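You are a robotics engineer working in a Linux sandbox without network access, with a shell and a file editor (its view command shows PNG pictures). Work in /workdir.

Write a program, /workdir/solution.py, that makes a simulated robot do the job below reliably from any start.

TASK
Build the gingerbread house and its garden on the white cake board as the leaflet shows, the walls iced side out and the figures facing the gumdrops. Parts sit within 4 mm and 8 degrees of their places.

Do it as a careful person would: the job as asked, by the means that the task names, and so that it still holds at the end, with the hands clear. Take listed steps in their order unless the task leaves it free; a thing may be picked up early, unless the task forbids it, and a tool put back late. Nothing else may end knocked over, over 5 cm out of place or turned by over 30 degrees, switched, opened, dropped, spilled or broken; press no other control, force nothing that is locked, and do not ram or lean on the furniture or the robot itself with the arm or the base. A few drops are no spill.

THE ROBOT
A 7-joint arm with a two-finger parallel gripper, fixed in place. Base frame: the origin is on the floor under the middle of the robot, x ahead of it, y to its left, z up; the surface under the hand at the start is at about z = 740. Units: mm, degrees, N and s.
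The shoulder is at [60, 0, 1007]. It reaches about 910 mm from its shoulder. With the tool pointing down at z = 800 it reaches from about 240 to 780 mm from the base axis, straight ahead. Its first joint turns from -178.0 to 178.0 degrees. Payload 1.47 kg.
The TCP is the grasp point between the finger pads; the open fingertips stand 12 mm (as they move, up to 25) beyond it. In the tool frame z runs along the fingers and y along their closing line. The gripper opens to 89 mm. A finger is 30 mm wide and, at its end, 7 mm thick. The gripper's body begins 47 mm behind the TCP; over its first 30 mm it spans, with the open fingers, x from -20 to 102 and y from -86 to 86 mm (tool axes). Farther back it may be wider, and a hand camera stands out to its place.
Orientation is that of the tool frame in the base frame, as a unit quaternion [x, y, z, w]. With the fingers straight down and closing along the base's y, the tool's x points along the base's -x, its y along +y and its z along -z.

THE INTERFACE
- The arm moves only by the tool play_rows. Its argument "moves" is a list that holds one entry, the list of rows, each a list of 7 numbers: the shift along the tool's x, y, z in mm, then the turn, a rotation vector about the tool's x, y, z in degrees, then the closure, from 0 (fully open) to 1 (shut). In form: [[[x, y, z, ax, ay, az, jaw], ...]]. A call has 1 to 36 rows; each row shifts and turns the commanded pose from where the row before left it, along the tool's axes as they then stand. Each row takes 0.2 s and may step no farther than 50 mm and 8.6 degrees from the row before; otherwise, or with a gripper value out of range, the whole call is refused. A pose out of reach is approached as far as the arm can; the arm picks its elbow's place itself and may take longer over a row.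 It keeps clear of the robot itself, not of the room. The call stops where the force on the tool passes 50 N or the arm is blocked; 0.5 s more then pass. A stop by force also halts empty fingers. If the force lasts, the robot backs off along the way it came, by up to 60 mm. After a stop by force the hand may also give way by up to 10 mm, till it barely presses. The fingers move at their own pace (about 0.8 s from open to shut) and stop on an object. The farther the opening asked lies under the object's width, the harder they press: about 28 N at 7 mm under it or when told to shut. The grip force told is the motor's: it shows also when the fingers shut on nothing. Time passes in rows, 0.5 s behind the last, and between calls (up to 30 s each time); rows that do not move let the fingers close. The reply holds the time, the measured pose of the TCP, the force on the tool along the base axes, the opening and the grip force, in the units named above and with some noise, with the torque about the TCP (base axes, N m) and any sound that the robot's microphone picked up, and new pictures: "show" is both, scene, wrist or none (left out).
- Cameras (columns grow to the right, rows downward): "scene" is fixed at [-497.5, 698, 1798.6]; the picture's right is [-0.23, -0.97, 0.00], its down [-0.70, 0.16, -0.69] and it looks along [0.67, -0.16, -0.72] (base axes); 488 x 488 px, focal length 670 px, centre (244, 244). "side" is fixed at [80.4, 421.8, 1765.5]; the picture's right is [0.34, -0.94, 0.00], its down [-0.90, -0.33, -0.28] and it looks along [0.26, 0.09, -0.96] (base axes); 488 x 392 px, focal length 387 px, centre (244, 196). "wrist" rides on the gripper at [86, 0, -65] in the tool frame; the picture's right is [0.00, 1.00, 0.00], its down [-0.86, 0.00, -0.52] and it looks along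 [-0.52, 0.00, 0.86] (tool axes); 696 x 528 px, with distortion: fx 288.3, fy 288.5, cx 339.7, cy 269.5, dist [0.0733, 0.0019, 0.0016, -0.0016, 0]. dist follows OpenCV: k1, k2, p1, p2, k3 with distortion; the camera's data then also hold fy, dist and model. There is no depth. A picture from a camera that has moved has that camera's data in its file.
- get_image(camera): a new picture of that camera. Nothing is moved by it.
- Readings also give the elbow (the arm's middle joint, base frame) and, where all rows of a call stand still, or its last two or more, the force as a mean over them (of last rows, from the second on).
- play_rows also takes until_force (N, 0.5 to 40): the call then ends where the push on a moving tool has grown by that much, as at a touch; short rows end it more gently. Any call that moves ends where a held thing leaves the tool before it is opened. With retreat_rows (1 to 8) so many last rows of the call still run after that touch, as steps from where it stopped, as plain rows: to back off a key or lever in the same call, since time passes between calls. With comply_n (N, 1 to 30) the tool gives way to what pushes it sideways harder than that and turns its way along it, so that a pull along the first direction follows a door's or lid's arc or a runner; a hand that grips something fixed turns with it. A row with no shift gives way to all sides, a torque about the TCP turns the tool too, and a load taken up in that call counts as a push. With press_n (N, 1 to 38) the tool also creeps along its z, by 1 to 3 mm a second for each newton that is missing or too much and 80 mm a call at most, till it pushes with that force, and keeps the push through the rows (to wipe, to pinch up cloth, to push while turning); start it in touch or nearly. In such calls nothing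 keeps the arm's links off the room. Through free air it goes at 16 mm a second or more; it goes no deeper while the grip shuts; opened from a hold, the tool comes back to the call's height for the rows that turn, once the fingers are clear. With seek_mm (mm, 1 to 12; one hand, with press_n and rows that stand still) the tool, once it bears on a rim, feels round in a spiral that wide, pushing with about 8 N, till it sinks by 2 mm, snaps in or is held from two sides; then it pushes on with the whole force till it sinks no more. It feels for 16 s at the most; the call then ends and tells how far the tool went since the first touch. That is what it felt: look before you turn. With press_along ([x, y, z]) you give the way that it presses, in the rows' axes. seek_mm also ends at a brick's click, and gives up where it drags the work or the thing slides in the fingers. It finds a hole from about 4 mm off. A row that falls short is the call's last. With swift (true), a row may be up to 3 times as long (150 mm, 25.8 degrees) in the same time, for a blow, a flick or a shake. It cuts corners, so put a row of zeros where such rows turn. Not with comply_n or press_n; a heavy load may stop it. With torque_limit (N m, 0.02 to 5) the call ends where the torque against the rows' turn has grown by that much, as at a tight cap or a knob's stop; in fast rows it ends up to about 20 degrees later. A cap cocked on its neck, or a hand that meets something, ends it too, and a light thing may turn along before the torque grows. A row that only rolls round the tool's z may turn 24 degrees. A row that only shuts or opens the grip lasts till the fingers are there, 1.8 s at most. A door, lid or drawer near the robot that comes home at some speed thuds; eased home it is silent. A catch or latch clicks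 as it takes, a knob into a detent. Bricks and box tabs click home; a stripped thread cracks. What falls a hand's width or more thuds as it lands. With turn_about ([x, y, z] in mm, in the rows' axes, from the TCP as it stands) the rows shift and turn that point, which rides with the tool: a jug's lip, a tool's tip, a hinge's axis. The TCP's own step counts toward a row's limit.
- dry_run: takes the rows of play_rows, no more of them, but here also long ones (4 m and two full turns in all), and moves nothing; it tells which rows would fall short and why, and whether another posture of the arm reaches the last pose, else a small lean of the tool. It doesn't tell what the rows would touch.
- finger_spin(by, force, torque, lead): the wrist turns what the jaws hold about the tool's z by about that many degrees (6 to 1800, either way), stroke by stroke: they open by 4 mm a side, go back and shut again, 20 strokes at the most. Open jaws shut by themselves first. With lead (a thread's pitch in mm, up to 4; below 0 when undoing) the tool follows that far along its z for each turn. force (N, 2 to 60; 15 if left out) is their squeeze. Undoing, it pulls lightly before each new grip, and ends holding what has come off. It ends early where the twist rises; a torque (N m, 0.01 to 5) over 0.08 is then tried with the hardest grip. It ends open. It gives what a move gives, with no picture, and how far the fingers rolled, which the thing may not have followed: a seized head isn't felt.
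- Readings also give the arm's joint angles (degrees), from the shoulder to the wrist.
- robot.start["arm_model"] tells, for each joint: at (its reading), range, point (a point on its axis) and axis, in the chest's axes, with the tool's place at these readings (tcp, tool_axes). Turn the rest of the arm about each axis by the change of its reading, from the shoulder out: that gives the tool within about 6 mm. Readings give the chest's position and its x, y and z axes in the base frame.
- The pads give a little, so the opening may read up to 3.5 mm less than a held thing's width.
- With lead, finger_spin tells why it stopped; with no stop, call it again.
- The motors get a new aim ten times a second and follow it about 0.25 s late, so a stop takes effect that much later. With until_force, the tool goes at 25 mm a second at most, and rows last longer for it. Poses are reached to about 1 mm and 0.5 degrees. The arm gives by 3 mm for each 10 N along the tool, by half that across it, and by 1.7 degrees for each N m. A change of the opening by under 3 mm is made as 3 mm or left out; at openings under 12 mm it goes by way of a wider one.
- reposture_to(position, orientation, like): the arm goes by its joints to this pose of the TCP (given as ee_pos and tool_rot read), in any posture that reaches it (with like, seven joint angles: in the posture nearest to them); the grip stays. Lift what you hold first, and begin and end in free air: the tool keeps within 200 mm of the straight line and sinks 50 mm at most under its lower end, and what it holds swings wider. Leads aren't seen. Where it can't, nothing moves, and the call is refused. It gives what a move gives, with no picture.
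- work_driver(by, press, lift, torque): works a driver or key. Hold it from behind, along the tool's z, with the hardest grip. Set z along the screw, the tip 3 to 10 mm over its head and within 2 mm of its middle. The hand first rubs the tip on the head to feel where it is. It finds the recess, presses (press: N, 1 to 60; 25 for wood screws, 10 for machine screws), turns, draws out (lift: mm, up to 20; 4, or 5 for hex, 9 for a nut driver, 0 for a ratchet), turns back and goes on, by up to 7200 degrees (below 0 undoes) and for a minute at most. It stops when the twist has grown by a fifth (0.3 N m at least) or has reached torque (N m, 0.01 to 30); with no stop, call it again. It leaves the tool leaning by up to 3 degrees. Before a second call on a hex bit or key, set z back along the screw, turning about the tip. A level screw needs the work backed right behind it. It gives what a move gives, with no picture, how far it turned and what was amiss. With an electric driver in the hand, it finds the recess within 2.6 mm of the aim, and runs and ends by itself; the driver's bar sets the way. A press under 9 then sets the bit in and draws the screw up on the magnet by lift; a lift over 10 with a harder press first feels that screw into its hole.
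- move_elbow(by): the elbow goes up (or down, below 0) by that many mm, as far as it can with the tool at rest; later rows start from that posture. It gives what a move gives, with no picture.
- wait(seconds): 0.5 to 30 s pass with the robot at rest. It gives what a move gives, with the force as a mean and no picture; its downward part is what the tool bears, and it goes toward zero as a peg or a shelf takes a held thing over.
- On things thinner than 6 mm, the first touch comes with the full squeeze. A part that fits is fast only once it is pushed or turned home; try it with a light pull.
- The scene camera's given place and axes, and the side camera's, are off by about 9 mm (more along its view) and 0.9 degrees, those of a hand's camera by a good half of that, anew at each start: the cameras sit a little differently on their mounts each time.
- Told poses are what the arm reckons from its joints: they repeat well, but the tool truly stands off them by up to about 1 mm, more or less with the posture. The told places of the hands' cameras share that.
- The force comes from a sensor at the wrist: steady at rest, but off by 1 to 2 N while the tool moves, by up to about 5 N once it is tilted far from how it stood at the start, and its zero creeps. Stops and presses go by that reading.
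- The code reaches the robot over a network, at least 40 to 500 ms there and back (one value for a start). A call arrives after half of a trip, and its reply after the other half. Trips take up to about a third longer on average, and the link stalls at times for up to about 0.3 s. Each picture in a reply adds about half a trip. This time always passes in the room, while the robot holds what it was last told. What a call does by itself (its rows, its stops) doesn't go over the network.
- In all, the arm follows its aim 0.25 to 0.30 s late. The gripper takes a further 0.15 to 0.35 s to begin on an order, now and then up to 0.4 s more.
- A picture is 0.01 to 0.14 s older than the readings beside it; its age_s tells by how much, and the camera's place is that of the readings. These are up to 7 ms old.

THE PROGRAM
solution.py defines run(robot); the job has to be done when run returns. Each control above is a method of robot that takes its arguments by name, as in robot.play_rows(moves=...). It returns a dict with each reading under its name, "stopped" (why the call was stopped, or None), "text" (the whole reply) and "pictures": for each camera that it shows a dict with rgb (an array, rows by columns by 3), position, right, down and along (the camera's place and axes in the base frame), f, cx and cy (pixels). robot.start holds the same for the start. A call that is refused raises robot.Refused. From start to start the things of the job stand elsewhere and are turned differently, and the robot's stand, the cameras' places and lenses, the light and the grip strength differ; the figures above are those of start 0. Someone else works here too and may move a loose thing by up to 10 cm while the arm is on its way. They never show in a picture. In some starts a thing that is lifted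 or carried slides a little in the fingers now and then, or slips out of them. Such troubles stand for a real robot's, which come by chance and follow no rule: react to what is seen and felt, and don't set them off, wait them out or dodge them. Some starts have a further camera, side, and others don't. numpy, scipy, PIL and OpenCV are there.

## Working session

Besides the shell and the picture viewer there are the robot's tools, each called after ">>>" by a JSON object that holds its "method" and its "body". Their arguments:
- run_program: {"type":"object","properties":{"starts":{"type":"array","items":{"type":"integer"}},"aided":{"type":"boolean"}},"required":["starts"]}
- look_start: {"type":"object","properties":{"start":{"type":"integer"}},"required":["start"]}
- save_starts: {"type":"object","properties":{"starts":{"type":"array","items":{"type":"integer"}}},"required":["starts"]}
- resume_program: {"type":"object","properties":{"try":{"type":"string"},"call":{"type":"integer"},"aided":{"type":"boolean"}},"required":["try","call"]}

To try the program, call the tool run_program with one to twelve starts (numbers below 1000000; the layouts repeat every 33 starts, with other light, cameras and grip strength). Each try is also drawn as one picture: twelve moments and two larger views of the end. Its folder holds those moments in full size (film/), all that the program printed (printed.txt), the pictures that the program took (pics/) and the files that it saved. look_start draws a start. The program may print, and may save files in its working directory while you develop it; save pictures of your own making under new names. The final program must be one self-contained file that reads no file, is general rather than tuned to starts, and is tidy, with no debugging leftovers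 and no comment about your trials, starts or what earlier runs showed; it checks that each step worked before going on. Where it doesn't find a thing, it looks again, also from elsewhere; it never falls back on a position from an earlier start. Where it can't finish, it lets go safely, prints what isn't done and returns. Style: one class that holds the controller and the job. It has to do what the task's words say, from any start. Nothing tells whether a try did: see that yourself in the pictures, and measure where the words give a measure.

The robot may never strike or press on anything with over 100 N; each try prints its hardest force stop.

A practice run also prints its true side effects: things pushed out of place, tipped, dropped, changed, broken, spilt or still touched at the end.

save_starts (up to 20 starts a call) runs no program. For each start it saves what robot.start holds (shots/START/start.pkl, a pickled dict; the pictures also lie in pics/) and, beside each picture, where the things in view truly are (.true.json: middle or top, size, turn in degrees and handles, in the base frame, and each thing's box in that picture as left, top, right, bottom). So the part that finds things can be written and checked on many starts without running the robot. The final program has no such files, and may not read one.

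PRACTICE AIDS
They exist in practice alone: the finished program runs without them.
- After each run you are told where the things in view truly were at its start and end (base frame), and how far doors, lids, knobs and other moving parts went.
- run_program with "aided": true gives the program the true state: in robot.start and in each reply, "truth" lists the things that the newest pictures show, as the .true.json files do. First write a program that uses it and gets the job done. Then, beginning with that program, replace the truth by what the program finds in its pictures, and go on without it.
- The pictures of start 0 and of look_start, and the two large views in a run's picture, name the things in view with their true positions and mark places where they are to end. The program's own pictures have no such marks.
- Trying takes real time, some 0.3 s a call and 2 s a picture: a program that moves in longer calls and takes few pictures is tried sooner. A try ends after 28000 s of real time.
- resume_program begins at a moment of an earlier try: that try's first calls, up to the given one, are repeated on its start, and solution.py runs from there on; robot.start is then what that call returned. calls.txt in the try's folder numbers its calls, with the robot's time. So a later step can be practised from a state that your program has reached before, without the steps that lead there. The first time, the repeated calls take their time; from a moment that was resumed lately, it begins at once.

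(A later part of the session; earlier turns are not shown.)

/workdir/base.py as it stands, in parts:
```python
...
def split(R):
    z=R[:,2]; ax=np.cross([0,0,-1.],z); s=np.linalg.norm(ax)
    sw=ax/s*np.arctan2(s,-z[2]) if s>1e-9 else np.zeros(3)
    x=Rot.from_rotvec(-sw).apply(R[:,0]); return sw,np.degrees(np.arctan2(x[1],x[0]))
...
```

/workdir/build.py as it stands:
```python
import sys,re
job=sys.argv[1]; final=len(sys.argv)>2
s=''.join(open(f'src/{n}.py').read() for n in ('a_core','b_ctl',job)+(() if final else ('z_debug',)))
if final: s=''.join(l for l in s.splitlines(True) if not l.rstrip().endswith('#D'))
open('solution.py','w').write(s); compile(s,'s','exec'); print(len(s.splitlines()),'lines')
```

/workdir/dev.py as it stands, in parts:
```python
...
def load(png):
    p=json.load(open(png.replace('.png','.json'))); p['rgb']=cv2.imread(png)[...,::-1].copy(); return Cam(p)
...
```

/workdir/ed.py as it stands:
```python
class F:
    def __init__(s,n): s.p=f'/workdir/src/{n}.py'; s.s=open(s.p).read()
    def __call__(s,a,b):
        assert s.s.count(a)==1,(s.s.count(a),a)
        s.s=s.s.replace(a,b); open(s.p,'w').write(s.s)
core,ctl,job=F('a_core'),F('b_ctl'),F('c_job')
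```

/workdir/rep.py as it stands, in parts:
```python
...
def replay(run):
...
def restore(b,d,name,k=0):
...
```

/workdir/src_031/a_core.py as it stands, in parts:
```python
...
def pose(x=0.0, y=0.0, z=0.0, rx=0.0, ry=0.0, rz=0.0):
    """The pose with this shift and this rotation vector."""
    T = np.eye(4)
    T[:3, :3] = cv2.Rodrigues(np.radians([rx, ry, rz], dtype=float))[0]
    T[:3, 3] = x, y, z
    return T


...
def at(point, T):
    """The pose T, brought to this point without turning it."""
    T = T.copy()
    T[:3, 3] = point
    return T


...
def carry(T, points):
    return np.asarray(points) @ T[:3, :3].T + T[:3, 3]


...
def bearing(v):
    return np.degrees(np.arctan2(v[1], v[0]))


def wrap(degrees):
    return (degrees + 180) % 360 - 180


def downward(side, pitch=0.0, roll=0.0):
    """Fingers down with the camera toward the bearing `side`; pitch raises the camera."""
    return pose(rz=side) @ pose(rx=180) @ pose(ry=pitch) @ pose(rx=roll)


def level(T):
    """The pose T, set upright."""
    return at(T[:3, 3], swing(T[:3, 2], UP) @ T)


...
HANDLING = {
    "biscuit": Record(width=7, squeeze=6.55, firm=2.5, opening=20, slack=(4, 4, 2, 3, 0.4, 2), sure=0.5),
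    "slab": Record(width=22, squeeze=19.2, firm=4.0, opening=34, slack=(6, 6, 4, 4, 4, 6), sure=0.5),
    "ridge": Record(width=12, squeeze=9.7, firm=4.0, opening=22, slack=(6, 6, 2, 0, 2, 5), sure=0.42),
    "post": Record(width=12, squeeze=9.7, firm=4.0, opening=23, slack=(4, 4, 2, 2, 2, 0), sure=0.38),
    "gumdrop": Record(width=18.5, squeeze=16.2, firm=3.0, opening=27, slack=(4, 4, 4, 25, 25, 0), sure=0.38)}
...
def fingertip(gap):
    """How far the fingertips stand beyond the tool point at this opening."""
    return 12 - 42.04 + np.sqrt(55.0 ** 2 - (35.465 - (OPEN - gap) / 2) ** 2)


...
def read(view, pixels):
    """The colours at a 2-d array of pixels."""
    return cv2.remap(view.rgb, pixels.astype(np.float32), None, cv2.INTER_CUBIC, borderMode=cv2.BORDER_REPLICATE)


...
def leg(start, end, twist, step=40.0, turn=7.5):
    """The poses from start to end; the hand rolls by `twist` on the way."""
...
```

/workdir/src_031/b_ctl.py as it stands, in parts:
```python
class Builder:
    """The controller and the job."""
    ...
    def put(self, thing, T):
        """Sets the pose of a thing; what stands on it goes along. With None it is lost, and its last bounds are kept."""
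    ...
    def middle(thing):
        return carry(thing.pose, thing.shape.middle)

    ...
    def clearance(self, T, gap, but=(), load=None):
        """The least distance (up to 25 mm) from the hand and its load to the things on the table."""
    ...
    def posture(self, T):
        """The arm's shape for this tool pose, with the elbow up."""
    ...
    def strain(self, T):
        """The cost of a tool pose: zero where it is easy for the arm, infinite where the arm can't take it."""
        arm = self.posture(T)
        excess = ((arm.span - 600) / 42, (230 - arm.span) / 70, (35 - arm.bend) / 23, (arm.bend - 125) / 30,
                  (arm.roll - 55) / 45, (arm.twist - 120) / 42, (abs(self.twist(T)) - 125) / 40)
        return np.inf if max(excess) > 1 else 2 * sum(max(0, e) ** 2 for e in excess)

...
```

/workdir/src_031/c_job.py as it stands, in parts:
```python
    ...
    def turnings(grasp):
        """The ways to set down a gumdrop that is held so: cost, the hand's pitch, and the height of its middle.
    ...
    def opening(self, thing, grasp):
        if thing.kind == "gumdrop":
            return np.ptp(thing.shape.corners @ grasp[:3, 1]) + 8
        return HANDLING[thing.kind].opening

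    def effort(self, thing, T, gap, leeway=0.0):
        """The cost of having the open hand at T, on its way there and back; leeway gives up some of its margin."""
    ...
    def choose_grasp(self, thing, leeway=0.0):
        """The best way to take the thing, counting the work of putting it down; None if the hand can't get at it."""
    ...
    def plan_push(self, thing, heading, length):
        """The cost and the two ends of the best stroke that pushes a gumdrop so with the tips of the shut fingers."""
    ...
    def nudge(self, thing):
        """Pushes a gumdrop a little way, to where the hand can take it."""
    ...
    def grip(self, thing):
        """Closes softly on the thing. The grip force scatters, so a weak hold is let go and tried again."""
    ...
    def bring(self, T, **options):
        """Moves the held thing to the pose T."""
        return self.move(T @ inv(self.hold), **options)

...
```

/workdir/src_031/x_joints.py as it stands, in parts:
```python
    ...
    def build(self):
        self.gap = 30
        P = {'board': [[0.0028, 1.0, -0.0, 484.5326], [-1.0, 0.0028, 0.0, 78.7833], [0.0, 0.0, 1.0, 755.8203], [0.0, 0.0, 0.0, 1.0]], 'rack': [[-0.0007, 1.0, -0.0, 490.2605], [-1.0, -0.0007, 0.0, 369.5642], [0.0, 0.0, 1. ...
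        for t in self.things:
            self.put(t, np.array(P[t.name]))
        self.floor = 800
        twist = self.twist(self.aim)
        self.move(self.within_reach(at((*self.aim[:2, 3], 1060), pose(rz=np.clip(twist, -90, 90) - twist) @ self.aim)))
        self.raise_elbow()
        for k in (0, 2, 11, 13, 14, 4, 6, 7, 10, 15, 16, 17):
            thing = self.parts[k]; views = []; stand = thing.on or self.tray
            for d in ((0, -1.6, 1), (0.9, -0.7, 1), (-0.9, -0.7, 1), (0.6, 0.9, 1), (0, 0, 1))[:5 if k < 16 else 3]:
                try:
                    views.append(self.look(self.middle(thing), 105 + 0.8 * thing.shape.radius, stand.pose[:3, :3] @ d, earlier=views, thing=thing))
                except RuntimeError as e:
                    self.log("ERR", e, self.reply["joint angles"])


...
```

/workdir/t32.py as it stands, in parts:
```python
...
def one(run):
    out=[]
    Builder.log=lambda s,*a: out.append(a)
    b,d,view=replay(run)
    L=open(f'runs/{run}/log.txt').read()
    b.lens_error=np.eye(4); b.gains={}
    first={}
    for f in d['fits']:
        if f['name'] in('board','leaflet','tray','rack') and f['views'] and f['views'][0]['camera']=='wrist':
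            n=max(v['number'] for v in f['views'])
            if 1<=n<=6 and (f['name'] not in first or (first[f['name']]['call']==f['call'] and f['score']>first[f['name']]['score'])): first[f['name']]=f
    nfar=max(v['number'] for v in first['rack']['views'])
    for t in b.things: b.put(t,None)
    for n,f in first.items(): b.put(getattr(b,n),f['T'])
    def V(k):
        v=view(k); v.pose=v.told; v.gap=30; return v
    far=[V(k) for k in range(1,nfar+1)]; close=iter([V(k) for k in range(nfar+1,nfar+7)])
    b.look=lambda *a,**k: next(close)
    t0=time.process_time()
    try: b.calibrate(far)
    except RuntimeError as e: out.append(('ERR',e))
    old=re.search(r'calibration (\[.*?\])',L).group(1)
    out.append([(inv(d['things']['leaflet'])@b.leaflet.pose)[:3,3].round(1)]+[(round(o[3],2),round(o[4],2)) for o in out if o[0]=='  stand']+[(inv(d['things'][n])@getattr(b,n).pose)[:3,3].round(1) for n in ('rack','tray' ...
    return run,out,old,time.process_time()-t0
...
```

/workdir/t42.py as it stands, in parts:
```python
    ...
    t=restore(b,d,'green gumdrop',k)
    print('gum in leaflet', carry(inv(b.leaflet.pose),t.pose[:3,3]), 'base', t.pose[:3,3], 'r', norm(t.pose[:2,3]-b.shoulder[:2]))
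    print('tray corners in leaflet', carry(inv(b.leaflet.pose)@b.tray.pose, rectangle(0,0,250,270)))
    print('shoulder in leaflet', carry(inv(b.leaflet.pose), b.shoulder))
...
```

```bash
cd /workdir && awk -F'[][ ]' '$2>=340 && $2<=392' runs/031_start85/log.txt | cut -c1-200;  awk -F'[][ ]' '$2>=48 && $2<=68' runs/031_start157/log.txt | cut -c1-200; grep -E "LOST|ERROR|FIND|PULL|NUDGE|nudged|leant|heard|squared" runs/031_start8[89]/log.txt runs/031_start90/log.txt | cut -c6-230 
```

```text
[343 912s]   down [-0.03  0.09  0.49] None [0.1, -0.9, 0.7]
[345 915s]   grip 6.55 7.2 2.1
[347 918s]   grip 6.55 7.2 2.9
[348 920s]   lifted 3.0 [0.6, -0.8, 0.0]
[348 920s]   place snowman board side -180.0 tilt 0.23 room 4.11 lean 0.0 745.66
[349 925s]   refresh board [0.09 0.13 0.11] [ 0.    0.   -0.08] 0.93
[353 933s]   peck [0. 0.] [0.85 0.21] 2.07 STOP [0.3, -0.5, -0.3]
[356 938s]   peck [ 0.  -0.6] [ 0.05 -0.89] 1.78 STOP [0.3, -0.4, 0.4]
[359 944s]   peck [0.  0.6] [-0.12  0.5 ] 1.48 STOP [0.0, -0.6, 0.5]
[360 945s] ERROR it does not go in ['  File "solution.py", line 1559, in deliver', '  File "solution.py", line 1507, in insert', '  File "solution.py", line 1488, in feel_in']
[361 947s] == snowman 1
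[362 949s]   lifted 2.9 [0.3, 0.1, 0.1]
[362 949s] tight way -1.34 7.17
[364 958s]   squared [-0.27 -0.2  -1.5 ] [100. -26.   0.]
[365 960s]   place snowman board side -180.0 tilt 0.23 room 3.01 lean 0.0 745.77
[366 962s]   refresh board [ 0.19  0.11 -0.24] [ 0.    0.   -0.02] 0.92
[369 968s]   peck [0. 0.] [0.06 0.12] 1.37 STOP [0.4, -0.2, 0.2]
[373 975s]   peck [ 0.  -1.2] [ 0.   -1.24] 1.34 STOP [0.1, -0.3, 0.0]
[376 980s]   peck [0.  1.4] [0.24 1.22] 0.06 STOP [-0.3, -0.3, 0.5]
[377 982s] ERROR it does not go in ['  File "solution.py", line 1559, in deliver', '  File "solution.py", line 1507, in insert', '  File "solution.py", line 1488, in feel_in']
[378 984s] == snowman 2
[379 986s]   lifted 2.9 [0.1, -0.3, -0.2]
[381 994s]   squared [-0.98 -1.13  0.18] [ -50. -116.    0.]
[382 996s]   place snowman rack side -179.81 tilt 0.23 room 25.0 lean 0.0 745.49
[383 998s]   refresh rack [-0.43  0.32  0.31] [ 0.   -0.   -0.01] 0.96
[387 1005s]   peck [0. 0.] [0.14 0.15] 3.93 free [-0.1, -1.3, 0.1]
[388 1010s]   slid in True [-4.62  0.39  4.19] [0.3, -0.8, -0.1]
[390 1014s]   seated [-1.64 -0.59  0.59] STOP [0.4, -0.7, 0.3]
[392 1018s] == snowman 3
[392 1018s]   grasp snowman 1.98 side -179.82 tilt 0.0 span 473.99 room 25.0 [ 0.   -0.   64.32] 
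[48 140s]   refresh board [-0.14  0.46  0.18] [-0. -0. -0.] 0.94
[52 147s]   peck [0. 0.] [ 0.06 -0.19] 5.27 free [0.3, 0.1, -0.5]
[53 149s]   slid in True [ 1.31 -0.61  4.34] [0.4, 0.0, 0.2]
[55 152s]   seated [ 1.81 -0.35  2.93] STOP [-0.2, 0.1, 0.1]
[55 152s] ERROR it does not go home ['  File "solution.py", line 1559, in deliver', '  File "solution.py", line 1513, in insert', '  File "solution.py", line 1443, in press_home']
[56 154s] == back gable 1
[57 155s]   lifted 3.1 [0.5, 0.0, -0.6]
[59 160s]   squared [ 0.2  -0.09  2.04] [24. 66.  0.]
[60 161s]   place back gable board side -180.0 tilt 10.28 room 25.0 lean 0.0 746.35
[61 163s]   refresh board [ 0.2   0.12 -0.28] [-0.    0.    0.01] 0.94
[64 168s]   peck [0. 0.] [0.17 0.25] 5.48 free [0.5, 0.0, -0.5]
[65 172s]   slid in True [3.61 0.14 3.88] [0.5, 0.1, -0.7]
[66 173s]   seated [ 1.94 -0.85  1.68] STOP [0.3, 0.3, 0.3]
031_start89/log.txt:[50 149s] ERROR it caught on the way down ['  File "solution.py", line 1559, in deliver', '  File "solution.py", line 1507, in insert', '  File "solution.py", line 1476, in feel_in']
031_start89/log.txt:[54 157s]   squared [ 0.15  0.28 -1.14] [24. 66.  0.]
031_start89/log.txt:[136 346s] FIND left roof slab
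031_start89/log.txt:[273 634s] ERROR it caught on the way down ['  File "solution.py", line 1559, in deliver', '  File "solution.py", line 1507, in insert', '  File "solution.py", line 1476, in feel_in']
031_start89/log.txt:[277 643s]   squared [ 0.41 -0.04 -1.28] [-103.    1.    0.]
031_start89/log.txt:[289 660s] ERROR it does not go in ['  File "solution.py", line 1559, in deliver', '  File "solution.py", line 1507, in insert', '  File "solution.py", line 1488, in feel_in']
031_start89/log.txt:[293 669s]   squared [0.14 0.1  0.67] [92. 51. -0.]
031_start89/log.txt:[308 688s] ERROR it does not go in ['  File "solution.py", line 1559, in deliver', '  File "solution.py", line 1507, in insert', '  File "solution.py", line 1488, in feel_in']
031_start89/log.txt:[312 697s]   squared [-0.32  0.59 -0.17] [92. 51. -0.]
031_start89/log.txt:[354 796s] ERROR it caught on the way down ['  File "solution.py", line 1559, in deliver', '  File "solution.py", line 1507, in insert', '  File "solution.py", line 1476, in feel_in']
031_start89/log.txt:[358 805s]   squared [-1.48  0.4  -1.03] [103.   1.  -0.]
031_start90/log.txt:[406 924s] FIND yellow gumdrop
```

```bash
cd /workdir && awk -F'[][ ]' '($2>=42 && $2<=62) || ($2>=262 && $2<=325) || ($2>=346 && $2<=368)' runs/031_start89/log.txt | grep -v refresh | cut -c1-150; awk -F'[][ ]' '($2>=130 && $2<=142)' runs/031_start89/log.txt | cut -c1-180;  awk -F'[][ ]' '($2>=400 && $2<=412)' runs/031_start90/log.txt | cut -c1-180
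```

```text
[45 136s]   down [ 0.62 -0.29 -0.01] None [-0.4, 0.2, 0.3]
[47 138s]   grip 6.55 7.3 2.5
[48 140s]   lifted 2.4 [0.2, 0.1, -0.2]
[48 140s]   place back gable board side -180.0 tilt 24.76 room 25.0 lean 0.0 746.32
[50 149s] ERROR it caught on the way down ['  File "solution.py", line 1559, in deliver', '  File "solution.py", line 1507, in insert', '  File "solut
[51 150s] == back gable 1
[52 152s]   lifted 2.4 [0.1, 0.0, -1.1]
[54 157s]   squared [ 0.15  0.28 -1.14] [24. 66.  0.]
[55 159s]   place back gable board side -180.0 tilt 24.76 room 25.0 lean 0.0 746.65
[59 166s]   peck [0. 0.] [-0.02  0.11] 5.74 free [0.0, 0.4, -1.1]
[60 170s]   slid in True [2.5  0.07 3.  ] [0.7, -0.1, -1.0]
[61 172s]   seated [-0.   -0.52  0.1 ] STOP [0.3, 0.9, -0.1]
[262 617s]   measure left tree [573.73 328.17 745.65] [-0.16 -0.47 -0.31] [-0.35 -0.01  1.07] 0.66 (0.6989236429785629, 84)
[266 624s]   down [-0.01 -0.13  0.08] None [0.1, 0.1, -0.2]
[268 626s]   grip 6.55 7.3 2.0
[270 629s]   grip 6.55 7.3 3.0
[271 630s]   lifted 2.5 [0.2, -0.2, -0.5]
[271 630s]   place left tree board side 0.0 tilt 0.01 room 8.54 lean 0.0 746.65
[273 634s] ERROR it caught on the way down ['  File "solution.py", line 1559, in deliver', '  File "solution.py", line 1507, in insert', '  File "solu
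[274 636s] == left tree 1
[275 638s]   lifted 3.0 [0.2, 0.0, -0.3]
[275 638s] tight way -4.86 9.4
[277 643s]   squared [ 0.41 -0.04 -1.28] [-103.    1.    0.]
[278 645s]   place left tree board side 0.0 tilt 0.01 room 7.26 lean 0.0 746.53
[282 651s]   peck [0. 0.] [-0.12  0.24] 1.34 STOP [-0.1, 0.2, 0.2]
[285 655s]   peck [ 0. -1.] [ 0.18 -1.16] 0.54 STOP [0.2, 0.1, -0.3]
[288 659s]   peck [0.  1.4] [0.   1.48] 0.34 STOP [-0.2, -0.1, -0.2]
[289 660s] ERROR it does not go in ['  File "solution.py", line 1559, in deliver', '  File "solution.py", line 1507, in insert', '  File "solution.py"
[290 662s] == left tree 2
[291 663s]   lifted 3.4 [0.1, 0.1, -0.3]
[293 669s]   squared [0.14 0.1  0.67] [92. 51. -0.]
[294 670s]   place left tree rack side 0.03 tilt 0.01 room 22.11 lean 0.0 745.96
[300 678s]   peck [0. 0.] [-0.08 -0.11] -1.0 STOP [0.1, -0.1, -0.2]
[303 682s]   peck [0.  1.4] [0.04 1.35] 1.2 STOP [0.2, 0.0, -0.3]
[307 688s]   peck [ 0.  -1.6] [-0.16 -1.65] 0.6 STOP [-0.2, -0.1, -0.1]
[308 688s] ERROR it does not go in ['  File "solution.py", line 1559, in deliver', '  File "solution.py", line 1507, in insert', '  File "solution.py"
[309 690s] == left tree 3
[310 692s]   lifted 2.8 [0.4, 0.1, -0.8]
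[312 697s]   squared [-0.32  0.59 -0.17] [92. 51. -0.]
[313 699s]   place left tree rack side 0.01 tilt 0.01 room 22.11 lean 0.0 746.23
[318 706s]   peck [0. 0.] [0.41 0.02] 3.33 free [0.2, -0.2, -0.5]
[319 710s]   slid in True [-5.31  0.13  3.31] [0.1, 0.1, -0.7]
[320 713s]   seated [-1.4   0.63 -0.09] STOP [-0.2, 0.2, -0.1]
[322 716s] == left tree 4
[322 716s]   grasp left tree 1.38 side 0.03 tilt 0.0 span 537.05 room 23.12 [ 0.   -0.   73.03] 
[349 786s]   down [-0.09  0.25  0.81] None [-0.5, -0.4, -0.1]
[351 789s]   grip 6.55 7.3 2.7
[352 790s]   lifted 2.1 [-0.5, -0.2, -0.4]
[352 790s]   place right tree board side 0.0 tilt 0.06 room 10.47 lean 0.0 746.53
[354 796s] ERROR it caught on the way down ['  File "solution.py", line 1559, in deliver', '  File "solution.py", line 1507, in insert', '  File "solu
[355 798s] == right tree 1
[356 800s]   lifted 2.4 [-0.1, -0.2, -0.4]
[356 800s] tight way -4.43 9.05
[358 805s]   squared [-1.48  0.4  -1.03] [103.   1.  -0.]
[359 807s]   place right tree board side 0.0 tilt 0.06 room 10.2 lean 0.0 746.51
[364 814s]   peck [0. 0.] [0.42 0.28] 1.38 STOP [-0.2, 0.2, -0.2]
[368 820s]   peck [ 0. -1.] [-0.98 -1.28] 3.38 free [0.0, -0.2, -0.3]
[131 323s]   laid [ 0.13  0.18 -0.94] STOP [0.3, -0.5, -0.3]
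[134 331s]   refresh board [0.23 0.02 0.14] [-0.   -0.02 -0.01] 0.98
[134 331s]   tight right roof slab [ 0.04  0.04 -0.38] [ 0.35 -0.63 -0.2 ] 0.93 loose 0.93
[134 331s]   CHECK right roof slab [ 0.04  0.04 -0.38] [ 0.35 -0.63 -0.2 ] 0.93
[134 331s] == left roof slab 0
[134 331s]   grasp left roof slab 1.54 side -29.17 tilt 0.47 span 425.13 room 9.35 [-0.   -0.   33.42] 
[136 346s]   measure left roof slab [ 545.02 -122.61  756.74] [-1.47  2.79 -0.21] [-5.37  2.18  0.56] 0.06 (0.04957898769366605, 157)
[136 346s] FIND left roof slab
[137 347s]   spots left roof slab [(0.62, array([308., -25.,  15.]))]
[139 353s]   slab left roof slab [ 535.1  -178.19  756.57] 90.42 0.08 0.86 -484.13
[139 353s] == left roof slab 1
[139 353s]   grasp left roof slab 1.35 side -29.63 tilt 0.08 span 432.2 room 9.13 [-0.   -0.   33.42] 
[141 358s]   measure left roof slab [ 535.08 -178.14  756.44] [-0.05 -0.02 -0.13] [-0.56  0.   -0.03] 0.87 (0.804322345238314, 190)
[400 907s]   laid [ 0.68 -0.17 -0.5 ] STOP [0.3, 0.7, 0.6]
[403 913s]   refresh board [ 0.24 -0.09 -0.12] [0.01 0.01 0.06] 0.87
[403 913s]   tight red gumdrop [ 0.09  0.43 -1.07] [-0.15  0.04 -0.  ] 0.85 loose 0.85
[403 913s]   CHECK red gumdrop [ 0.09  0.43 -1.07] [-0.15  0.04 -0.  ] 0.85
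[403 913s] == yellow gumdrop 0
[405 922s]   gumdrop yellow gumdrop [389.57 201.47  -5.92] axis [-0.  0.  1.] 0.0 next 0.0
[406 924s]   gumdrop yellow gumdrop [389.57 201.47  -5.92] axis [-0.  0.  1.] 0.0 next 0.0
[406 924s] FIND yellow gumdrop
[407 926s]   spots yellow gumdrop [(0.76, array([311., 157.,  -6.]))]
[409 931s]   gumdrop yellow gumdrop [310.48 157.15  -5.98] axis [-0.94 -0.35 -0.06] 0.88 next 0.65
[409 931s] == yellow gumdrop 1
[411 938s]   gumdrop yellow gumdrop [310.98 156.84  -7.11] axis [-0.94 -0.35  0.01] 0.77 next 0.49
[411 938s]   refresh tray [-0.24 -0.64 -0.63] [ 0.02 -0.01  0.08] 0.95
[411 938s]   grasp yellow gumdrop 58.22 side 90.0 tilt 15.0 span 629.6 room 1.91 [-10.     0.    18.96] 44.0
[412 941s]   measure yellow gumdrop [760.87 287.58 748.28] [ 0.06 -0.02  0.03] [0.73 0.09 0.  ] 0.81 (0.9114474960571585, 46)
```

```bash
cd /workdir && for d in runs/02[689]_* runs/031_*; do f=$d/log.txt; [ -f $f ] && echo "$(basename $d) caught $(grep -c 'caught on' $f) notin $(grep -c 'not go in' $f) nothome $(grep -c 'not go home' $f) peckstops $(grep peck $f | grep -c STOP) free $(grep peck $f | grep -c free) downstops $(grep ' down ' $f | grep -c stopped) slidstops $(grep 'slid in' $f | grep -c False)"; done | awk '{print $1,$3,$5,$7,$9,$11,$13,$15}' | column -c 200; cat > t50.py <<'E'
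import pickle,glob,numpy as np,re
np.set_printoptions(suppress=True,precision=2,linewidth=200)
d=pickle.load(open('runs/031_start89/dump.pkl','rb'))
for c,t,T,j,f,g,gap,held,hold,_ in d['trail']:
    if 48<=c<=51 or 271<=c<=288 or 352<=c<=355 or 294<=c<=301: print(c,round(t,1),T[:3,3],f,g,held)
E
python t50.py; sed -n '50,53p;273,276p' runs/031_start89/calls.txt | cut -c1-300
```

```text
48 139.5 [644.2 457.5 864.7] [0.2, 0.1, -0.2] 2.4 back gable
49 146.8 [648.7 134.4 872.5] [-0.6, 0.3, -0.8] 2.8 back gable
50 148.6 [649.4 138.2 868.5] [0.1, 0.2, -1.1] 2.3 back gable
51 150.4 [649.2 137.9 909. ] [0.3, 0.4, -1.0] 2.4 back gable
271 630.4 [574.3 328.  832.8] [0.2, -0.2, -0.5] 2.5 left tree
272 632.5 [583.8 232.7 841.9] [-0.1, 0.3, -0.2] 3.4 left tree
273 634.2 [583.9 236.6 839.4] [0.5, -0.1, 0.0] 2.5 left tree
274 636.0 [583.7 236.5 879.3] [0.0, -0.4, -0.6] 3.0 left tree
275 637.5 [583.8 236.3 893.1] [0.2, 0.0, -0.3] 3.0 left tree
276 638.8 [560.4 233.  843.7] [0.2, 0.2, 0.0] 3.2 left tree
277 643.0 [560.6 232.6 828.4] [0.3, 0.0, 0.1] 2.7 left tree
278 644.8 [560.7 232.7 842.8] [-0.1, 0.2, -0.6] 3.2 left tree
279 646.0 [584.8 233.6 840.5] [-0.3, 0.0, -0.1] 3.1 left tree
280 647.9 [584.5 240.6 832.9] [0.5, 0.5, 0.0] 3.0 left tree
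281 648.9 [584.5 240.9 832.6] [-0.1, 0.0, -0.4] 2.9 left tree
282 650.9 [584.6 240.9 828.2] [-0.1, 0.2, 0.2] 3.3 left tree
283 652.0 [584.5 240.9 831.6] [0.0, -0.2, -0.2] 2.5 left tree
284 653.0 [583.1 240.6 832.8] [0.5, 0.4, -0.2] 2.9 left tree
285 655.0 [583.2 240.6 829. ] [0.2, 0.1, -0.3] 2.7 left tree
286 656.1 [583.2 241.4 832.6] [0.1, 0.1, -0.9] 2.9 left tree
287 657.1 [585.9 241.3 832.5] [0.3, -0.2, -0.1] 3.0 left tree
288 659.1 [585.7 241.3 829.2] [-0.2, -0.1, -0.2] 3.2 left tree
294 670.5 [590.2 328.  842.3] [0.1, 0.0, -0.6] 2.7 left tree
295 671.8 [574.3 328.2 840.8] [0.3, 0.1, -0.1] 2.5 left tree
296 673.5 [574.9 333.6 833.5] [-0.1, 0.4, -0.2] 3.2 left tree
297 674.6 [574.7 333.3 833.1] [-0.2, 0.6, -0.1] 2.6 left tree
298 675.6 [573.7 333.8 831.9] [0.1, 0.5, -0.2] 2.6 left tree
299 676.6 [574.7 333.6 832.5] [0.2, 0.1, -0.1] 2.6 left tree
300 678.0 [574.5 333.9 830.9] [0.1, -0.1, -0.2] 3.4 left tree
301 679.1 [574.5 333.7 834.6] [0.2, 0.0, -0.1] 3.2 left tree
352 790.0 [644.3 328.2 832.7] [-0.5, -0.2, -0.4] 2.1 right tree
353 794.6 [583.8  27.  841.3] [-0.5, -0.3, 0.0] 2.7 right tree
354 796.3 [584.2  21.5 837.3] [0.0, -0.2, 0.5] 2.1 right tree
355 798.1 [584.4  21.8 878. ] [0.1, -0.1, -0.4] 2.5 right tree
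50 148.6 s play_rows
51 150.4 s play_rows
52 151.8 s play_rows
53 153.1 s play_rows
273 634.2 s play_rows
274 636.0 s play_rows
275 637.5 s play_rows
276 638.8 s play_rowsbash: column: command not found
```

```bash
cd /workdir && for d in runs/02[689]_* runs/031_*; do f=$d/log.txt; [ -f $f ] && echo "$(basename $d) $(grep -c 'caught on' $f) $(grep -c 'not go in' $f) $(grep -c 'not go home' $f) $(grep peck $f | grep -c STOP) $(grep peck $f | grep -c free) $(grep ' down ' $f | grep -c stopped) $(grep 'slid in' $f | grep -c False)"; done | paste - - - ; grep -h peck runs/02[689]_*/log.txt runs/031_*/log.txt | grep STOP | sed -E 's/.*\] \[[^]]*\] (-?[0-9.]+) STOP.*/\1/' | python -c "
import sys,numpy as np
x=np.array([float(l) for l in sys.stdin]); print(len(x)); h,e=np.histogram(x,np.arange(-3,6,.33)); print(list(zip(e.round(2),h)))" | sed 's/np\.[a-z0-9]*//g'
```

```text
026_start58 0 0 0 2 11 0 0	026_start59 0 0 0 0 4 0 0	026_start60 0 0 0 0 12 0 1
026_start61 0 0 0 3 12 0 0	026_start62 0 0 0 0 0 0 0	026_start63 0 0 0 1 11 0 0
026_start64 0 0 0 17 11 0 0	026_start65 0 0 0 2 12 0 0	026_start66 0 0 0 0 14 0 0
026_start67 0 0 0 4 11 0 1	026_start68 0 0 0 5 11 0 0	026_start69 0 0 0 3 12 0 0
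028_start47 0 0 0 1 12 0 0	028_start48 0 0 0 3 12 0 0	028_start49 0 0 0 3 12 0 0
028_start50 0 0 0 5 12 0 1	028_start52 0 0 0 3 11 0 0	028_start53 0 0 0 1 4 0 0
028_start54 0 0 0 6 12 0 0	028_start55 0 0 0 5 10 0 0	028_start56 0 0 0 1 12 0 0
028_start91 0 0 0 3 9 0 0	028_start92 0 0 0 1 12 0 0	028_start95 0 0 0 1 11 0 1
029_start124 0 0 0 0 12 0 1	029_start70 0 0 0 2 10 0 0	029_start71 0 0 0 3 11 0 0
029_start72 0 0 0 10 7 0 0	029_start73 0 0 0 0 12 0 0	029_start74 0 0 0 0 12 0 0
029_start75 0 0 0 0 12 0 0	029_start76 0 0 0 1 11 0 0	029_start77 0 0 0 9 11 0 0
029_start78 0 0 0 0 12 1 0	029_start79 0 0 0 8 11 0 0	029_start86 0 0 0 1 11 0 1
031_start106 0 0 0 1 12 0 0	031_start157 0 0 1 0 13 0 0	031_start80 0 0 0 4 11 0 0
031_start81 0 0 0 0 12 0 0	031_start82 0 0 0 2 12 0 0	031_start83 0 0 0 5 10 0 0
031_start84 0 0 0 4 13 0 0	031_start85 0 2 0 16 13 0 0	031_start87 0 0 0 2 12 0 0
031_start88 0 0 0 4 12 0 0	031_start89 3 2 0 17 10 0 0	031_start90 0 0 0 10 11 0 1
169
[((-3.0), (0)), ((-2.67), (0)), ((-2.34), (2)), ((-2.01), (0)), ((-1.68), (2)), ((-1.35), (1)), ((-1.02), (1)), ((-0.69), (5)), ((-0.36), (1)), ((-0.03), (6)), ((0.3), (21)), ((0.63), (18)), ((0.96), (18)), ((1.29), (20)), ((1.62), (27)), ((1.95), (16)), ((2.28), (7)), ((2.61), (7)), ((2.94), (5)), ((3.27), (4)), ((3.6), (0)), ((3.93), (6)), ((4.26), (0)), ((4.59), (1)), ((4.92), (0)), ((5.25), (0)), ((5.58), (1))]
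```

```bash
cd /workdir && cat > t51.py <<'E'
exec(open('rep.py').read())
for run,rng in (('031_start157',(386,390)),('030_start124',(2,6))):
    b,d,view=replay(run)
    print(run,'leaflet',carry(inv(b.board.pose),b.leaflet.pose[:3,3]),bearing(b.leaflet.pose[:3,0])-bearing(b.board.pose[:3,0]), b.table, b.leaflet.pose[2,3], b.shoulder)
    g=[f['T'] for f in d['fits'] if f['name']=='green gumdrop' and f['call']==rng[0]][-1]
    print('gum in leaflet',carry(inv(b.leaflet.pose),g[:3,3]),g[:3,3], b.leaflet.pose[:3,:3].T@g[:3,2])
    for c,t,T,j,f,gr,gap,held,hold,_ in d['trail']:
        if rng[0]<=c<=rng[1]: print(c,round(t,1),carry(inv(b.leaflet.pose),T[:3,3]),b.leaflet.pose[:3,:3].T@T[:3,2],b.leaflet.pose[:3,:3].T@T[:3,0],b.leaflet.pose[:3,:3].T@f,gap,j)
E
python t51.py; python show.py 031_start157 "green gumdrop" 386-386 400 >/dev/null; python - <<'E'
import pickle,glob,cv2,numpy as np
run='/workdir/runs/031_start157'; d=pickle.load(open(run+'/dump.pkl','rb'))
P=sorted(glob.glob(run+'/pics/*_wrist.png'))
nums=sorted({v['number'] for f in d['fits'] if f['name']=='green gumdrop' and 384<=f['call']<=395 for v in f['views']}); print(nums)
ims=[cv2.imread(P[k]) for k in nums[:4]]
cv2.imwrite('/workdir/v/a.png',np.vstack([np.hstack(ims[:2]),np.hstack(ims[2:4])]))
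E
```

```text
031_start157 leaflet [155.68 151.93 -16.19] 1.7050301101769563 740.4640441198158 740.2700595054287 [  60.    -0.1 1007. ]
gum in leaflet [224.66  11.27   8.7 ] [798.37 234.21 748.97] [-0.27 -0.96 -0.02]
386 896.4 [258.53 -52.68  66.23] [ 0.1   0.33 -0.94] [0.27 0.9  0.34] [-0.01 -0.28  0.4 ] 26.2 [31.4, 56.2, -30.7, 71.7, 44.8, 43.7, -42.3]
387 908.5 [214.6  -19.17  84.33] [ 0.08  0.41 -0.91] [ 0.66 -0.7  -0.26] [-0.29 -0.13  0.1 ] 0.0 [43.1, 58.3, -43.5, 73.6, 63.1, 46.5, 75.2]
388 912.5 [214.51 -19.52  30.23] [ 0.08  0.41 -0.91] [ 0.66 -0.7  -0.26] [-0.07 -0.07  0.2 ] 0.0 [42.2, 63.7, -41.7, 72.7, 68.0, 42.9, 71.8]
389 913.8 [217.5  -16.71  29.53] [ 0.08  0.41 -0.91] [ 0.66 -0.7  -0.26] [ 0.  -0.   0.5] 0.0 [41.5, 64.4, -41.6, 71.2, 67.6, 43.4, 72.5]
390 915.6 [217.3  -16.49  84.83] [ 0.08  0.41 -0.91] [ 0.66 -0.7  -0.26] [-0.   -0.14 -0.1 ] 0.0 [42.7, 59.2, -44.1, 72.2, 63.4, 47.3, 75.5]
030_start124 leaflet [155.27 152.19 -15.68] 1.6863849259192776 740.0509955327791 740.3666583487678 [  60.    -0.1 1007. ]
gum in leaflet [224.75  11.12   8.79] [798.95 233.61 749.16] [-0.28 -0.96 -0.07]
2 883.9 [187.8  -23.53  74.73] [ 0.25  0.24 -0.94] [0.68 0.65 0.34] [0.15 0.42 0.2 ] 26.8 [32.7, 49.7, -17.4, 77.9, 9.4, 35.4, 16.5]
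3 895.5 [215.13 -20.61  84.33] [ 0.08  0.41 -0.91] [ 0.66 -0.7  -0.26] [0.22 0.35 0.6 ] 0.0 [30.1, 50.9, -20.9, 76.0, 39.9, 36.5, 83.9]
4 899.6 [214.71 -20.31  29.33] [ 0.08  0.41 -0.91] [ 0.66 -0.7  -0.26] [0.08 0.35 0.6 ] 0.0 [29.7, 56.7, -19.6, 74.9, 44.1, 32.3, 80.4]
5 904.2 [247.09   9.35  29.73] [ 0.08  0.41 -0.91] [ 0.66 -0.7  -0.26] [0.22 0.21 0.7 ] 0.0 [25.3, 67.1, -20.7, 55.5, 40.8, 40.4, 86.1]
6 906.1 [247.61  10.25  84.63] [ 0.08  0.41 -0.91] [ 0.66 -0.7  -0.26] [0.09 0.49 0.5 ] 0.0 [25.8, 62.0, -22.2, 56.1, 38.8, 44.9, 88.1]
[122, 123, 124, 125, 127, 128]
```

View /workdir/v/a.png

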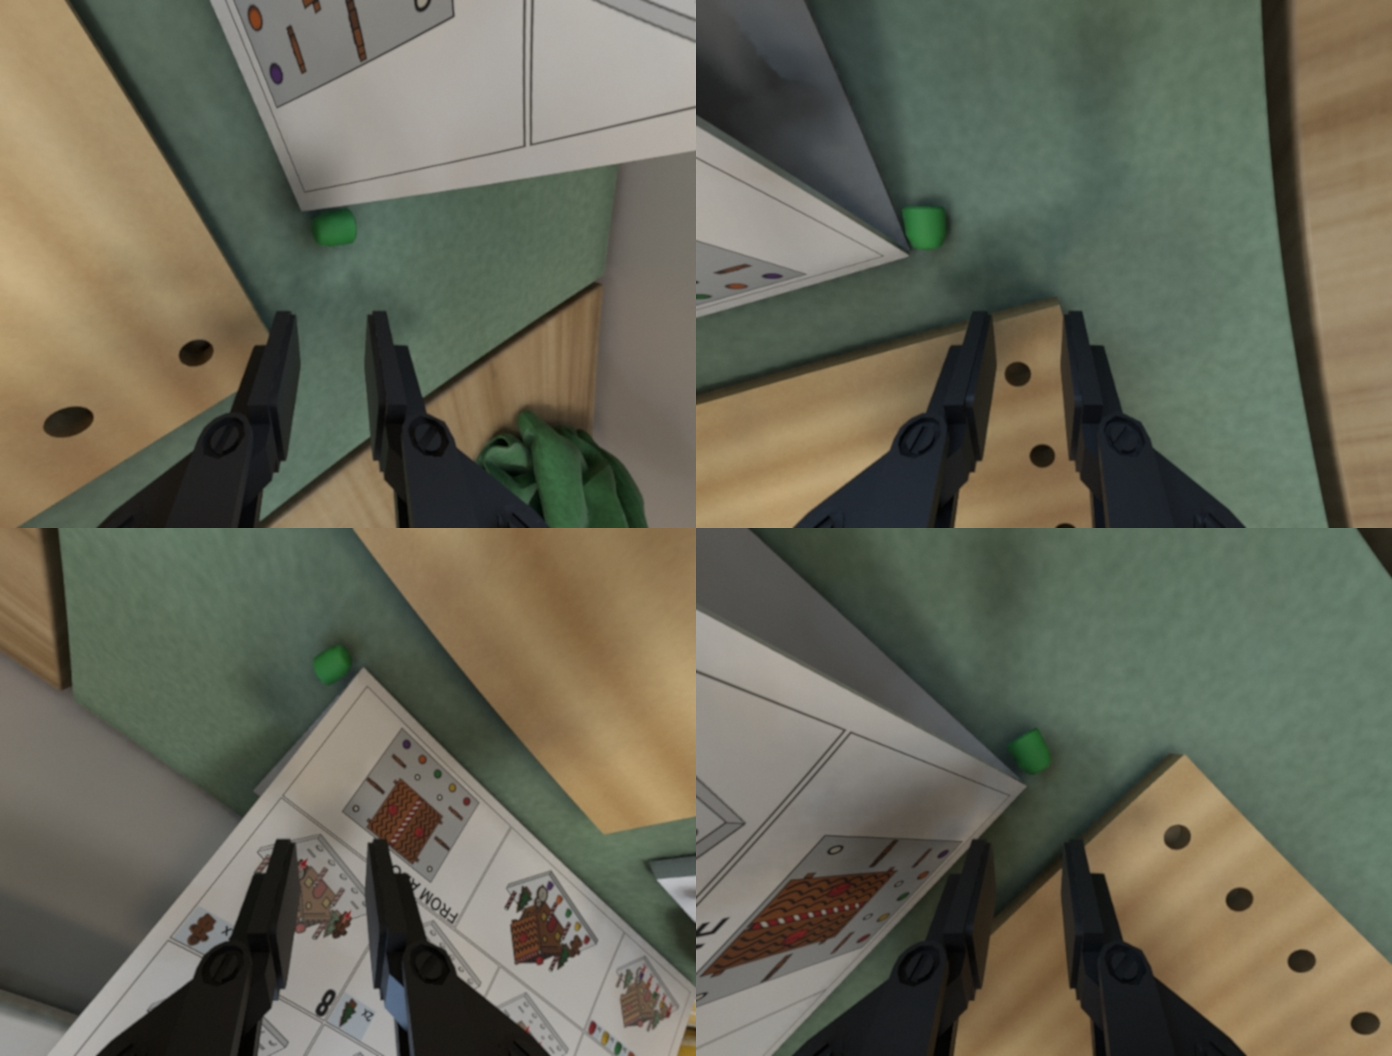

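```bash
cd /workdir && python - <<'E'
from ed import *
job("""            room = min(*(self.clearance(pose(z=z) @ start, 0) for z in (0, 12, 30, 55)), self.clearance(end, 0, (thing,)))
            return 3 / room if room > 0.8 else np.inf
""","""            rooms = itertools.chain((self.clearance(pose(z=z) @ start, 0) for z in (0, 12, 30, 55)),
                                    (self.clearance(T, 0, (thing,)) for T in leg(start, end, 0, step=4)))
            room = 25.0
            for other in rooms:
                room = min(room, other)
                if room < 0.8:
                    return np.inf
            return 3 / room
""")
E
cat > t52.py <<'E'
exec(open('rep.py').read())
Builder.log=lambda s,*a: print(*a) if 'NUDGE' in a[0] or 'grasp' in a[0] else None
def mv(T,**k):
    b.tool=b.aim=T; return True
for run,name,call in (('031_start157','green gumdrop',386),('029_start124','green gumdrop',None),('028_start91','green gumdrop',411),('028_start92','orange gumdrop',375)):
    b,d,view=replay(run); b.travel=b.move=mv
    t=restore(b,d,name,0)
    if call is None: call=int([l for l in open(f'runs/{run}/log.txt') if 'NUDGE' in l][0][1:].split()[0])
    b.put(t,[f['T'] for f in d['fits'] if f['name']==name and f['call']==call][-1])
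    print(run,carry(inv(b.leaflet.pose),t.pose[:3,3]))
    t0=time.process_time(); print(b.nudge(t)); print(time.process_time()-t0, carry(inv(b.leaflet.pose),t.pose[:3,3]))
E
python t52.py
```

```text
031_start157 [224.66  11.27   8.7 ]
False
6.126613249 [224.66  11.27   8.7 ]
029_start124 [224.59  11.     9.22]
False
6.4031067329999996 [224.59  11.     9.22]
028_start91 [224.56  11.44   8.59]
False
6.207669544 [224.56  11.44   8.59]
028_start92 [196.36 -10.16   7.94]
  grasp orange gumdrop 30.60171725670269 side 105.0 tilt 59.999999999999986 span 611.7087830893754 room 1.9003522189086652 [-10.    -0.    21.46] 20.128786799035474
  grasp orange gumdrop 30.63464527423587 side 105.0 tilt 59.999999999999986 span 605.5387175582567 room 1.9003522189086652 [-10.    -0.    21.46] 20.128786799035463
  NUDGE [44.5  -0.06  0.  ] [-10.4  -21.    24.07] 14.999999999999998 0.9805020365863192 1.7411809548974588
True
2.1643315980000004 [236.25  -7.21   7.94]
```

```bash
cd /workdir && cat > t53.py <<'E'
exec(open('rep.py').read())
Builder.log=lambda s,*a: None
b,d,view=replay('031_start157'); name='green gumdrop'
t=restore(b,d,name,0); g=[f['T'] for f in d['fits'] if f['name']==name and f['call']==386][-1]; b.put(t,g)
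L=b.leaflet.pose; lb=bearing(L[:3,0])
print('tray corner',carry(inv(L)@b.tray.pose,[(125,135,0),(-125,135,0)]))
for heading in range(0,360,15):
    r=[b.plan_push(t,heading,l) for l in (22,40,55)]
    if any(c<np.inf for c,_ in r): print(round(wrap(heading-lb)),[round(c,1) for c,_ in r])
print('graspable (x across, y down)')
xs=range(225,290,10); print('   ',*xs)
for y in range(70,-40,-10):
    row=[]
    for x in xs:
        b.put(t,at(carry(L,(x,y,8.7)),g)); gr=b.choose_grasp(t)
        row.append('  .' if gr is None else '%3d'%b.turnings(gr)[0].min())
    print('%3d'%y,*row)
E
time python t53.py
```

```text
tray corner [[276.09 -43.72  15.8 ]
 [ 26.16 -37.87  15.8 ]]
58 [6.4, 7.3, inf]
73 [4.5, 5.7, inf]
88 [3.8, 5.4, 6.9]
103 [5.7, 6.2, inf]
graspable (x across, y down)
    225 235 245 255 265 275 285
 70   .   .   .   .  31   .  21
 60   .   .   .   .  31  21  21
 50   .   .   .  44  31  21  21
 40   .   .   .  31  31  21  21
 30   .   .   .  31  23  21  21
 20   .   .  31  23  23  21  21
 10   .   .  23  23  23  21  21
  0  44  44  23  23  21  21  21
-10  44  23  23  23  23  21  21
-20  31  31  31  23  23  21  21
-30  31  31  31  31  31  23  21
real	0m30.055s
user	0m29.971s
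sys	0m0.044s
```

```bash
cd /workdir && python - <<'E'
from ed import *
core("""# The hand's pitch and its shift off a gumdrop: a pitched finger takes it with its lower corner.
GUMDROP_HOLDS = [*((0, shift) for shift in (0, -4, 4, -7, 7, -10, 10)), (-30, -10), (-30, -6), (-15, -10), (-15, -5),
                 (15, 5), (15, 10), (30, 6), (30, 10), (45, 8), (45, 11), (60, 10)]
""","""# The hand's pitch and roll, its shift off a gumdrop, and how far the fingertips go past the gumdrop's middle.
# A pitched finger takes it with its lower corner; a rolled hand reaches farther.
GUMDROP_HOLDS = [
    *((pitch, 0, shift, depth) for depth in (3.5, 6) for pitch, shifts in (
        (0, (0, -4, 4, -7, 7, -10, 10)), (-30, (-10, -6)), (-15, (-10, -5)), (15, (5, 10)), (30, (6, 10)),
        (45, (8, 11)), (60, (10,))) for shift in shifts),
    *((0, roll, shift, 1.5) for roll in (-16, 16) for shift in (0, -7, 7, -10, 10))]
""")
job("""            sides += [bearing(axis), bearing(-axis)] if abs(axis[2]) < 0.98 else []
            for side, (pitch, shift), depth in itertools.product(sides, GUMDROP_HOLDS, (3.5, 6)):
                grasp = inv(thing.pose) @ at(thing.pose[:3, 3], downward(side, pitch)) @ pose(shift, 0, depth - tip)
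                yield abs(pitch) / 20 + abs(shift) / 8 + (6 - depth) / 4 + 8 * abs(grasp[2, 1]), grasp
""","""            sides += [bearing(axis) + side for side in range(0, 360, 90)] if abs(axis[2]) < 0.98 else []
            for side, (pitch, roll, shift, depth) in itertools.product(sides, GUMDROP_HOLDS):
                grasp = inv(thing.pose) @ at(thing.pose[:3, 3], downward(side, pitch, roll)) @ pose(shift, 0, depth - tip)
                yield abs(pitch) / 20 + abs(roll) / 2 + abs(shift) / 8 + (6 - depth) / 4 + 8 * abs(grasp[2, 1]), grasp
""")
E
cat > t54.py <<'E'
exec(open('rep.py').read())
Builder.log=lambda s,*a: None
b,d,view=replay('031_start157'); name='green gumdrop'
t=restore(b,d,name,0); g=[f['T'] for f in d['fits'] if f['name']==name and f['call']==386][-1]; b.put(t,g)
L=b.leaflet.pose; lb=bearing(L[:3,0])
print(b.choose_grasp(t))
rows=[]
for side in range(120,220,5):
  for flip in (0,180):
    for pitch in (-15,-8,0,8,15):
      for roll in (-28,-24,-20,-16,16,20,24,28):
        for shift in (0,-7,7,-10,10):
          for depth in (-1,0,1.5):
            gr=inv(g)@at(g[:3,3],downward(lb+side+flip,pitch,roll))@pose(shift,0,depth-fingertip(18.5)); T=g@gr
            if b.strain(T)==np.inf: continue
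            gap=b.opening(t,gr); e=b.effort(t,T,gap)
            if e<np.inf: rows.append((e,side,flip,pitch,roll,shift,depth,b.posture(T).span,b.clearance(T,gap,(t,)),gr[2,1]))
for r in sorted(rows)[:25]: print(np.round(r,2))
print(len(rows))
E
time python t54.py
```

```text
[[  0.    -0.25   0.97 -22.72]
 [ -1.     0.02   0.01   6.8 ]
 [ -0.02  -0.97  -0.25   6.09]
 [  0.     0.     0.     1.  ]]
[  2.42 155.     0.     0.   -20.   -10.    -1.   611.67   2.38  -0.93]
[  2.43 155.   180.     0.    20.    10.    -1.   611.67   2.38   0.93]
[  2.48 160.   180.     0.    20.    10.    -1.   613.65   2.5    0.94]
[  2.49 160.     0.     0.   -20.   -10.    -1.   613.65   2.5   -0.94]
[  2.66 165.     0.     0.   -20.   -10.    -1.   616.33   2.5   -0.95]
[  2.66 165.   180.     0.    20.    10.    -1.   616.33   2.5    0.95]
[  3.03 165.     0.     0.   -20.    -7.    -1.   615.47   2.07  -0.95]
[  3.05 170.     0.     0.   -20.   -10.    -1.   619.67   2.38  -0.94]
[  3.05 170.   180.     0.    20.    10.    -1.   619.67   2.38   0.94]
[  3.05 165.   180.     0.    20.     7.    -1.   615.47   2.07   0.95]
[  3.16 170.     0.     0.   -20.    -7.    -1.   618.54   2.38  -0.94]
[  3.16 150.   180.     8.    20.    10.    -1.   611.71   1.61   0.93]
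[  3.18 170.   180.     0.    20.     7.    -1.   618.54   2.38   0.94]
[  3.18 155.   180.     8.    20.    10.    -1.   609.67   1.61   0.94]
[  3.23 150.   180.     0.    20.    10.    -1.   610.43   1.44   0.92]
[  3.27 160.   180.     0.    20.    10.     0.   614.02   1.56   0.94]
[  3.27 160.     0.     0.   -20.   -10.     0.   614.02   1.56  -0.94]
[  3.3  155.     0.     0.   -20.   -10.     0.   612.05   1.44  -0.93]
[  3.31 150.   180.     0.    20.    10.     0.   610.81   1.44   0.92]
[  3.31 155.   180.     0.    20.    10.     0.   612.05   1.44   0.93]
[  3.45 150.     0.     0.   -20.   -10.    -1.   610.43   1.3   -0.92]
[  3.45 165.   180.     0.    20.    10.     0.   616.69   1.56   0.95]
[  3.46 165.     0.     0.   -20.   -10.     0.   616.69   1.56  -0.95]
[  3.48 175.   180.     0.    20.    10.    -1.   623.63   2.38   0.93]
[  3.52 160.     0.    -8.   -20.   -10.    -1.   608.37   1.47  -0.95]
104
real	0m15.893s
user	0m15.734s
sys	0m0.079s
```

```bash
cd /workdir && python - <<'E'
from ed import *
core("*((0, roll, shift, 1.5) for roll","*((0, roll, shift, 1) for roll")
job('''    def grip(self, thing):
        """Closes softly on the thing. The grip force scatters, so a weak hold is let go and tried again."""
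        handling, opening = HANDLING[thing.kind], self.gap
        squeeze = handling.squeeze
''','''    def grip(self, thing, askew):
        """Closes softly on the thing, which is wider if it lies askew.

        The grip force scatters, so a weak hold is let go and tried again."""
        handling, opening = HANDLING[thing.kind], self.gap
        squeeze = handling.squeeze + askew * min(4, opening - handling.opening)
''')
job("squeeze = max(squeeze - 0.5, handling.squeeze - 1)","squeeze = max(squeeze - (2 if askew and force < 1.5 else 0.5), handling.squeeze - 1)")
job("""        if short >= 3.5 or not self.grip(thing):""","""        askew = thing.kind == "gumdrop" and abs(grasp[2, 1]) >= 0.3
        if short >= 3.5 or not self.grip(thing, askew):""")
job("""        if thing.kind == "gumdrop" and abs(grasp[2, 1]) < 0.3:
            grasp = swing""","""        if thing.kind == "gumdrop" and not askew:
            grasp = swing""")
job("""        if not self.bring(pose(z=3) @ T, step=2.5, until_force=1.5, rest=0):
            raise RuntimeError("it caught on the way down")
        for attempt in range(tries):""","""        self.ease_down(pose(z=3) @ T, 2.5)
        for attempt in range(tries):""")
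job("""step=0.7, until_force=0.9, rest=0)""","""step=0.7, until_force=touch, rest=0)""")
job("""        axes, rim_height = level(T), carry(T, point)[2]
""","""        axes, rim_height = level(T), carry(T, point)[2]
        touch = 0.9 + 0.35 * min(self.held.misses, 2)
""")
job("""            if not self.bring(T @ entry, step=3.5, until_force=1.5):
                raise RuntimeError("it caught on the way down")
""","""            self.ease_down(T @ entry, 3.5)
""")
job('''    def press_home(self, target):''','''    def ease_down(self, T, step):
        """Lowers the held thing through free air. The force reading is noisy in motion, so one stop is passed over."""
        if not any(self.bring(T, step=step, until_force=force, rest=0) for force in (1.5, 2.1)):
            raise RuntimeError("it caught on the way down")

    def press_home(self, target):''')
E
python build.py c_job; cat mkresume.py; python mkresume.py 031_start157 "green gumdrop" 0
```

```text
1742 lines
"""mkresume.py RUN part k : dev solution.py that takes up the state kept at that attempt; prints the call to resume from"""
import sys,pickle,glob,os,re
run=glob.glob(f'runs/{sys.argv[1]}*')[0]; d=pickle.load(open(run+'/dump.pkl','rb'))
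st=[s for s in d['kept'] if s['what'][0]==sys.argv[2]][int(sys.argv[3])]
os.system('python build.py c_job')
open('solution.py','a').write(f'''
ST={st!r}
def _survey(b):
    for t in b.things: t.on=None
    for t,(T,on,done) in zip(b.things,ST['things']): b.put(t,None if T is None else np.array(T))
    for t,(T,on,done) in zip(b.things,ST['things']): t.on=on and getattr(b,on); t.done=done
    b.aim=np.array(ST['aim']); b.gap=ST['gap']; b.shoulder=np.array(ST['shoulder']); b.table=b.floor=ST['table']
    b.lens_error=np.array(ST['lens']); b.gains['wrist']=np.array(ST['gains']); b.tray_pulls=ST['pulls']
Builder.survey=_survey
def _build(b):
    b.survey()
    for p in b.parts:
        if p.name in {sys.argv[4:] or [sys.argv[2]]!r}: b.assemble(p)
    print([p.name for p in b.parts if not p.done])
Builder.build=_build
''')
calls=[l.split() for l in open(run+'/calls.txt') if re.match(r'\d+ ',l)]
print(st['time'],[c for c in calls if abs(float(c[1])-st['time'])<0.3])
1742 lines
888.2 [['384', '888.2', 's', 'play_rows']]
```

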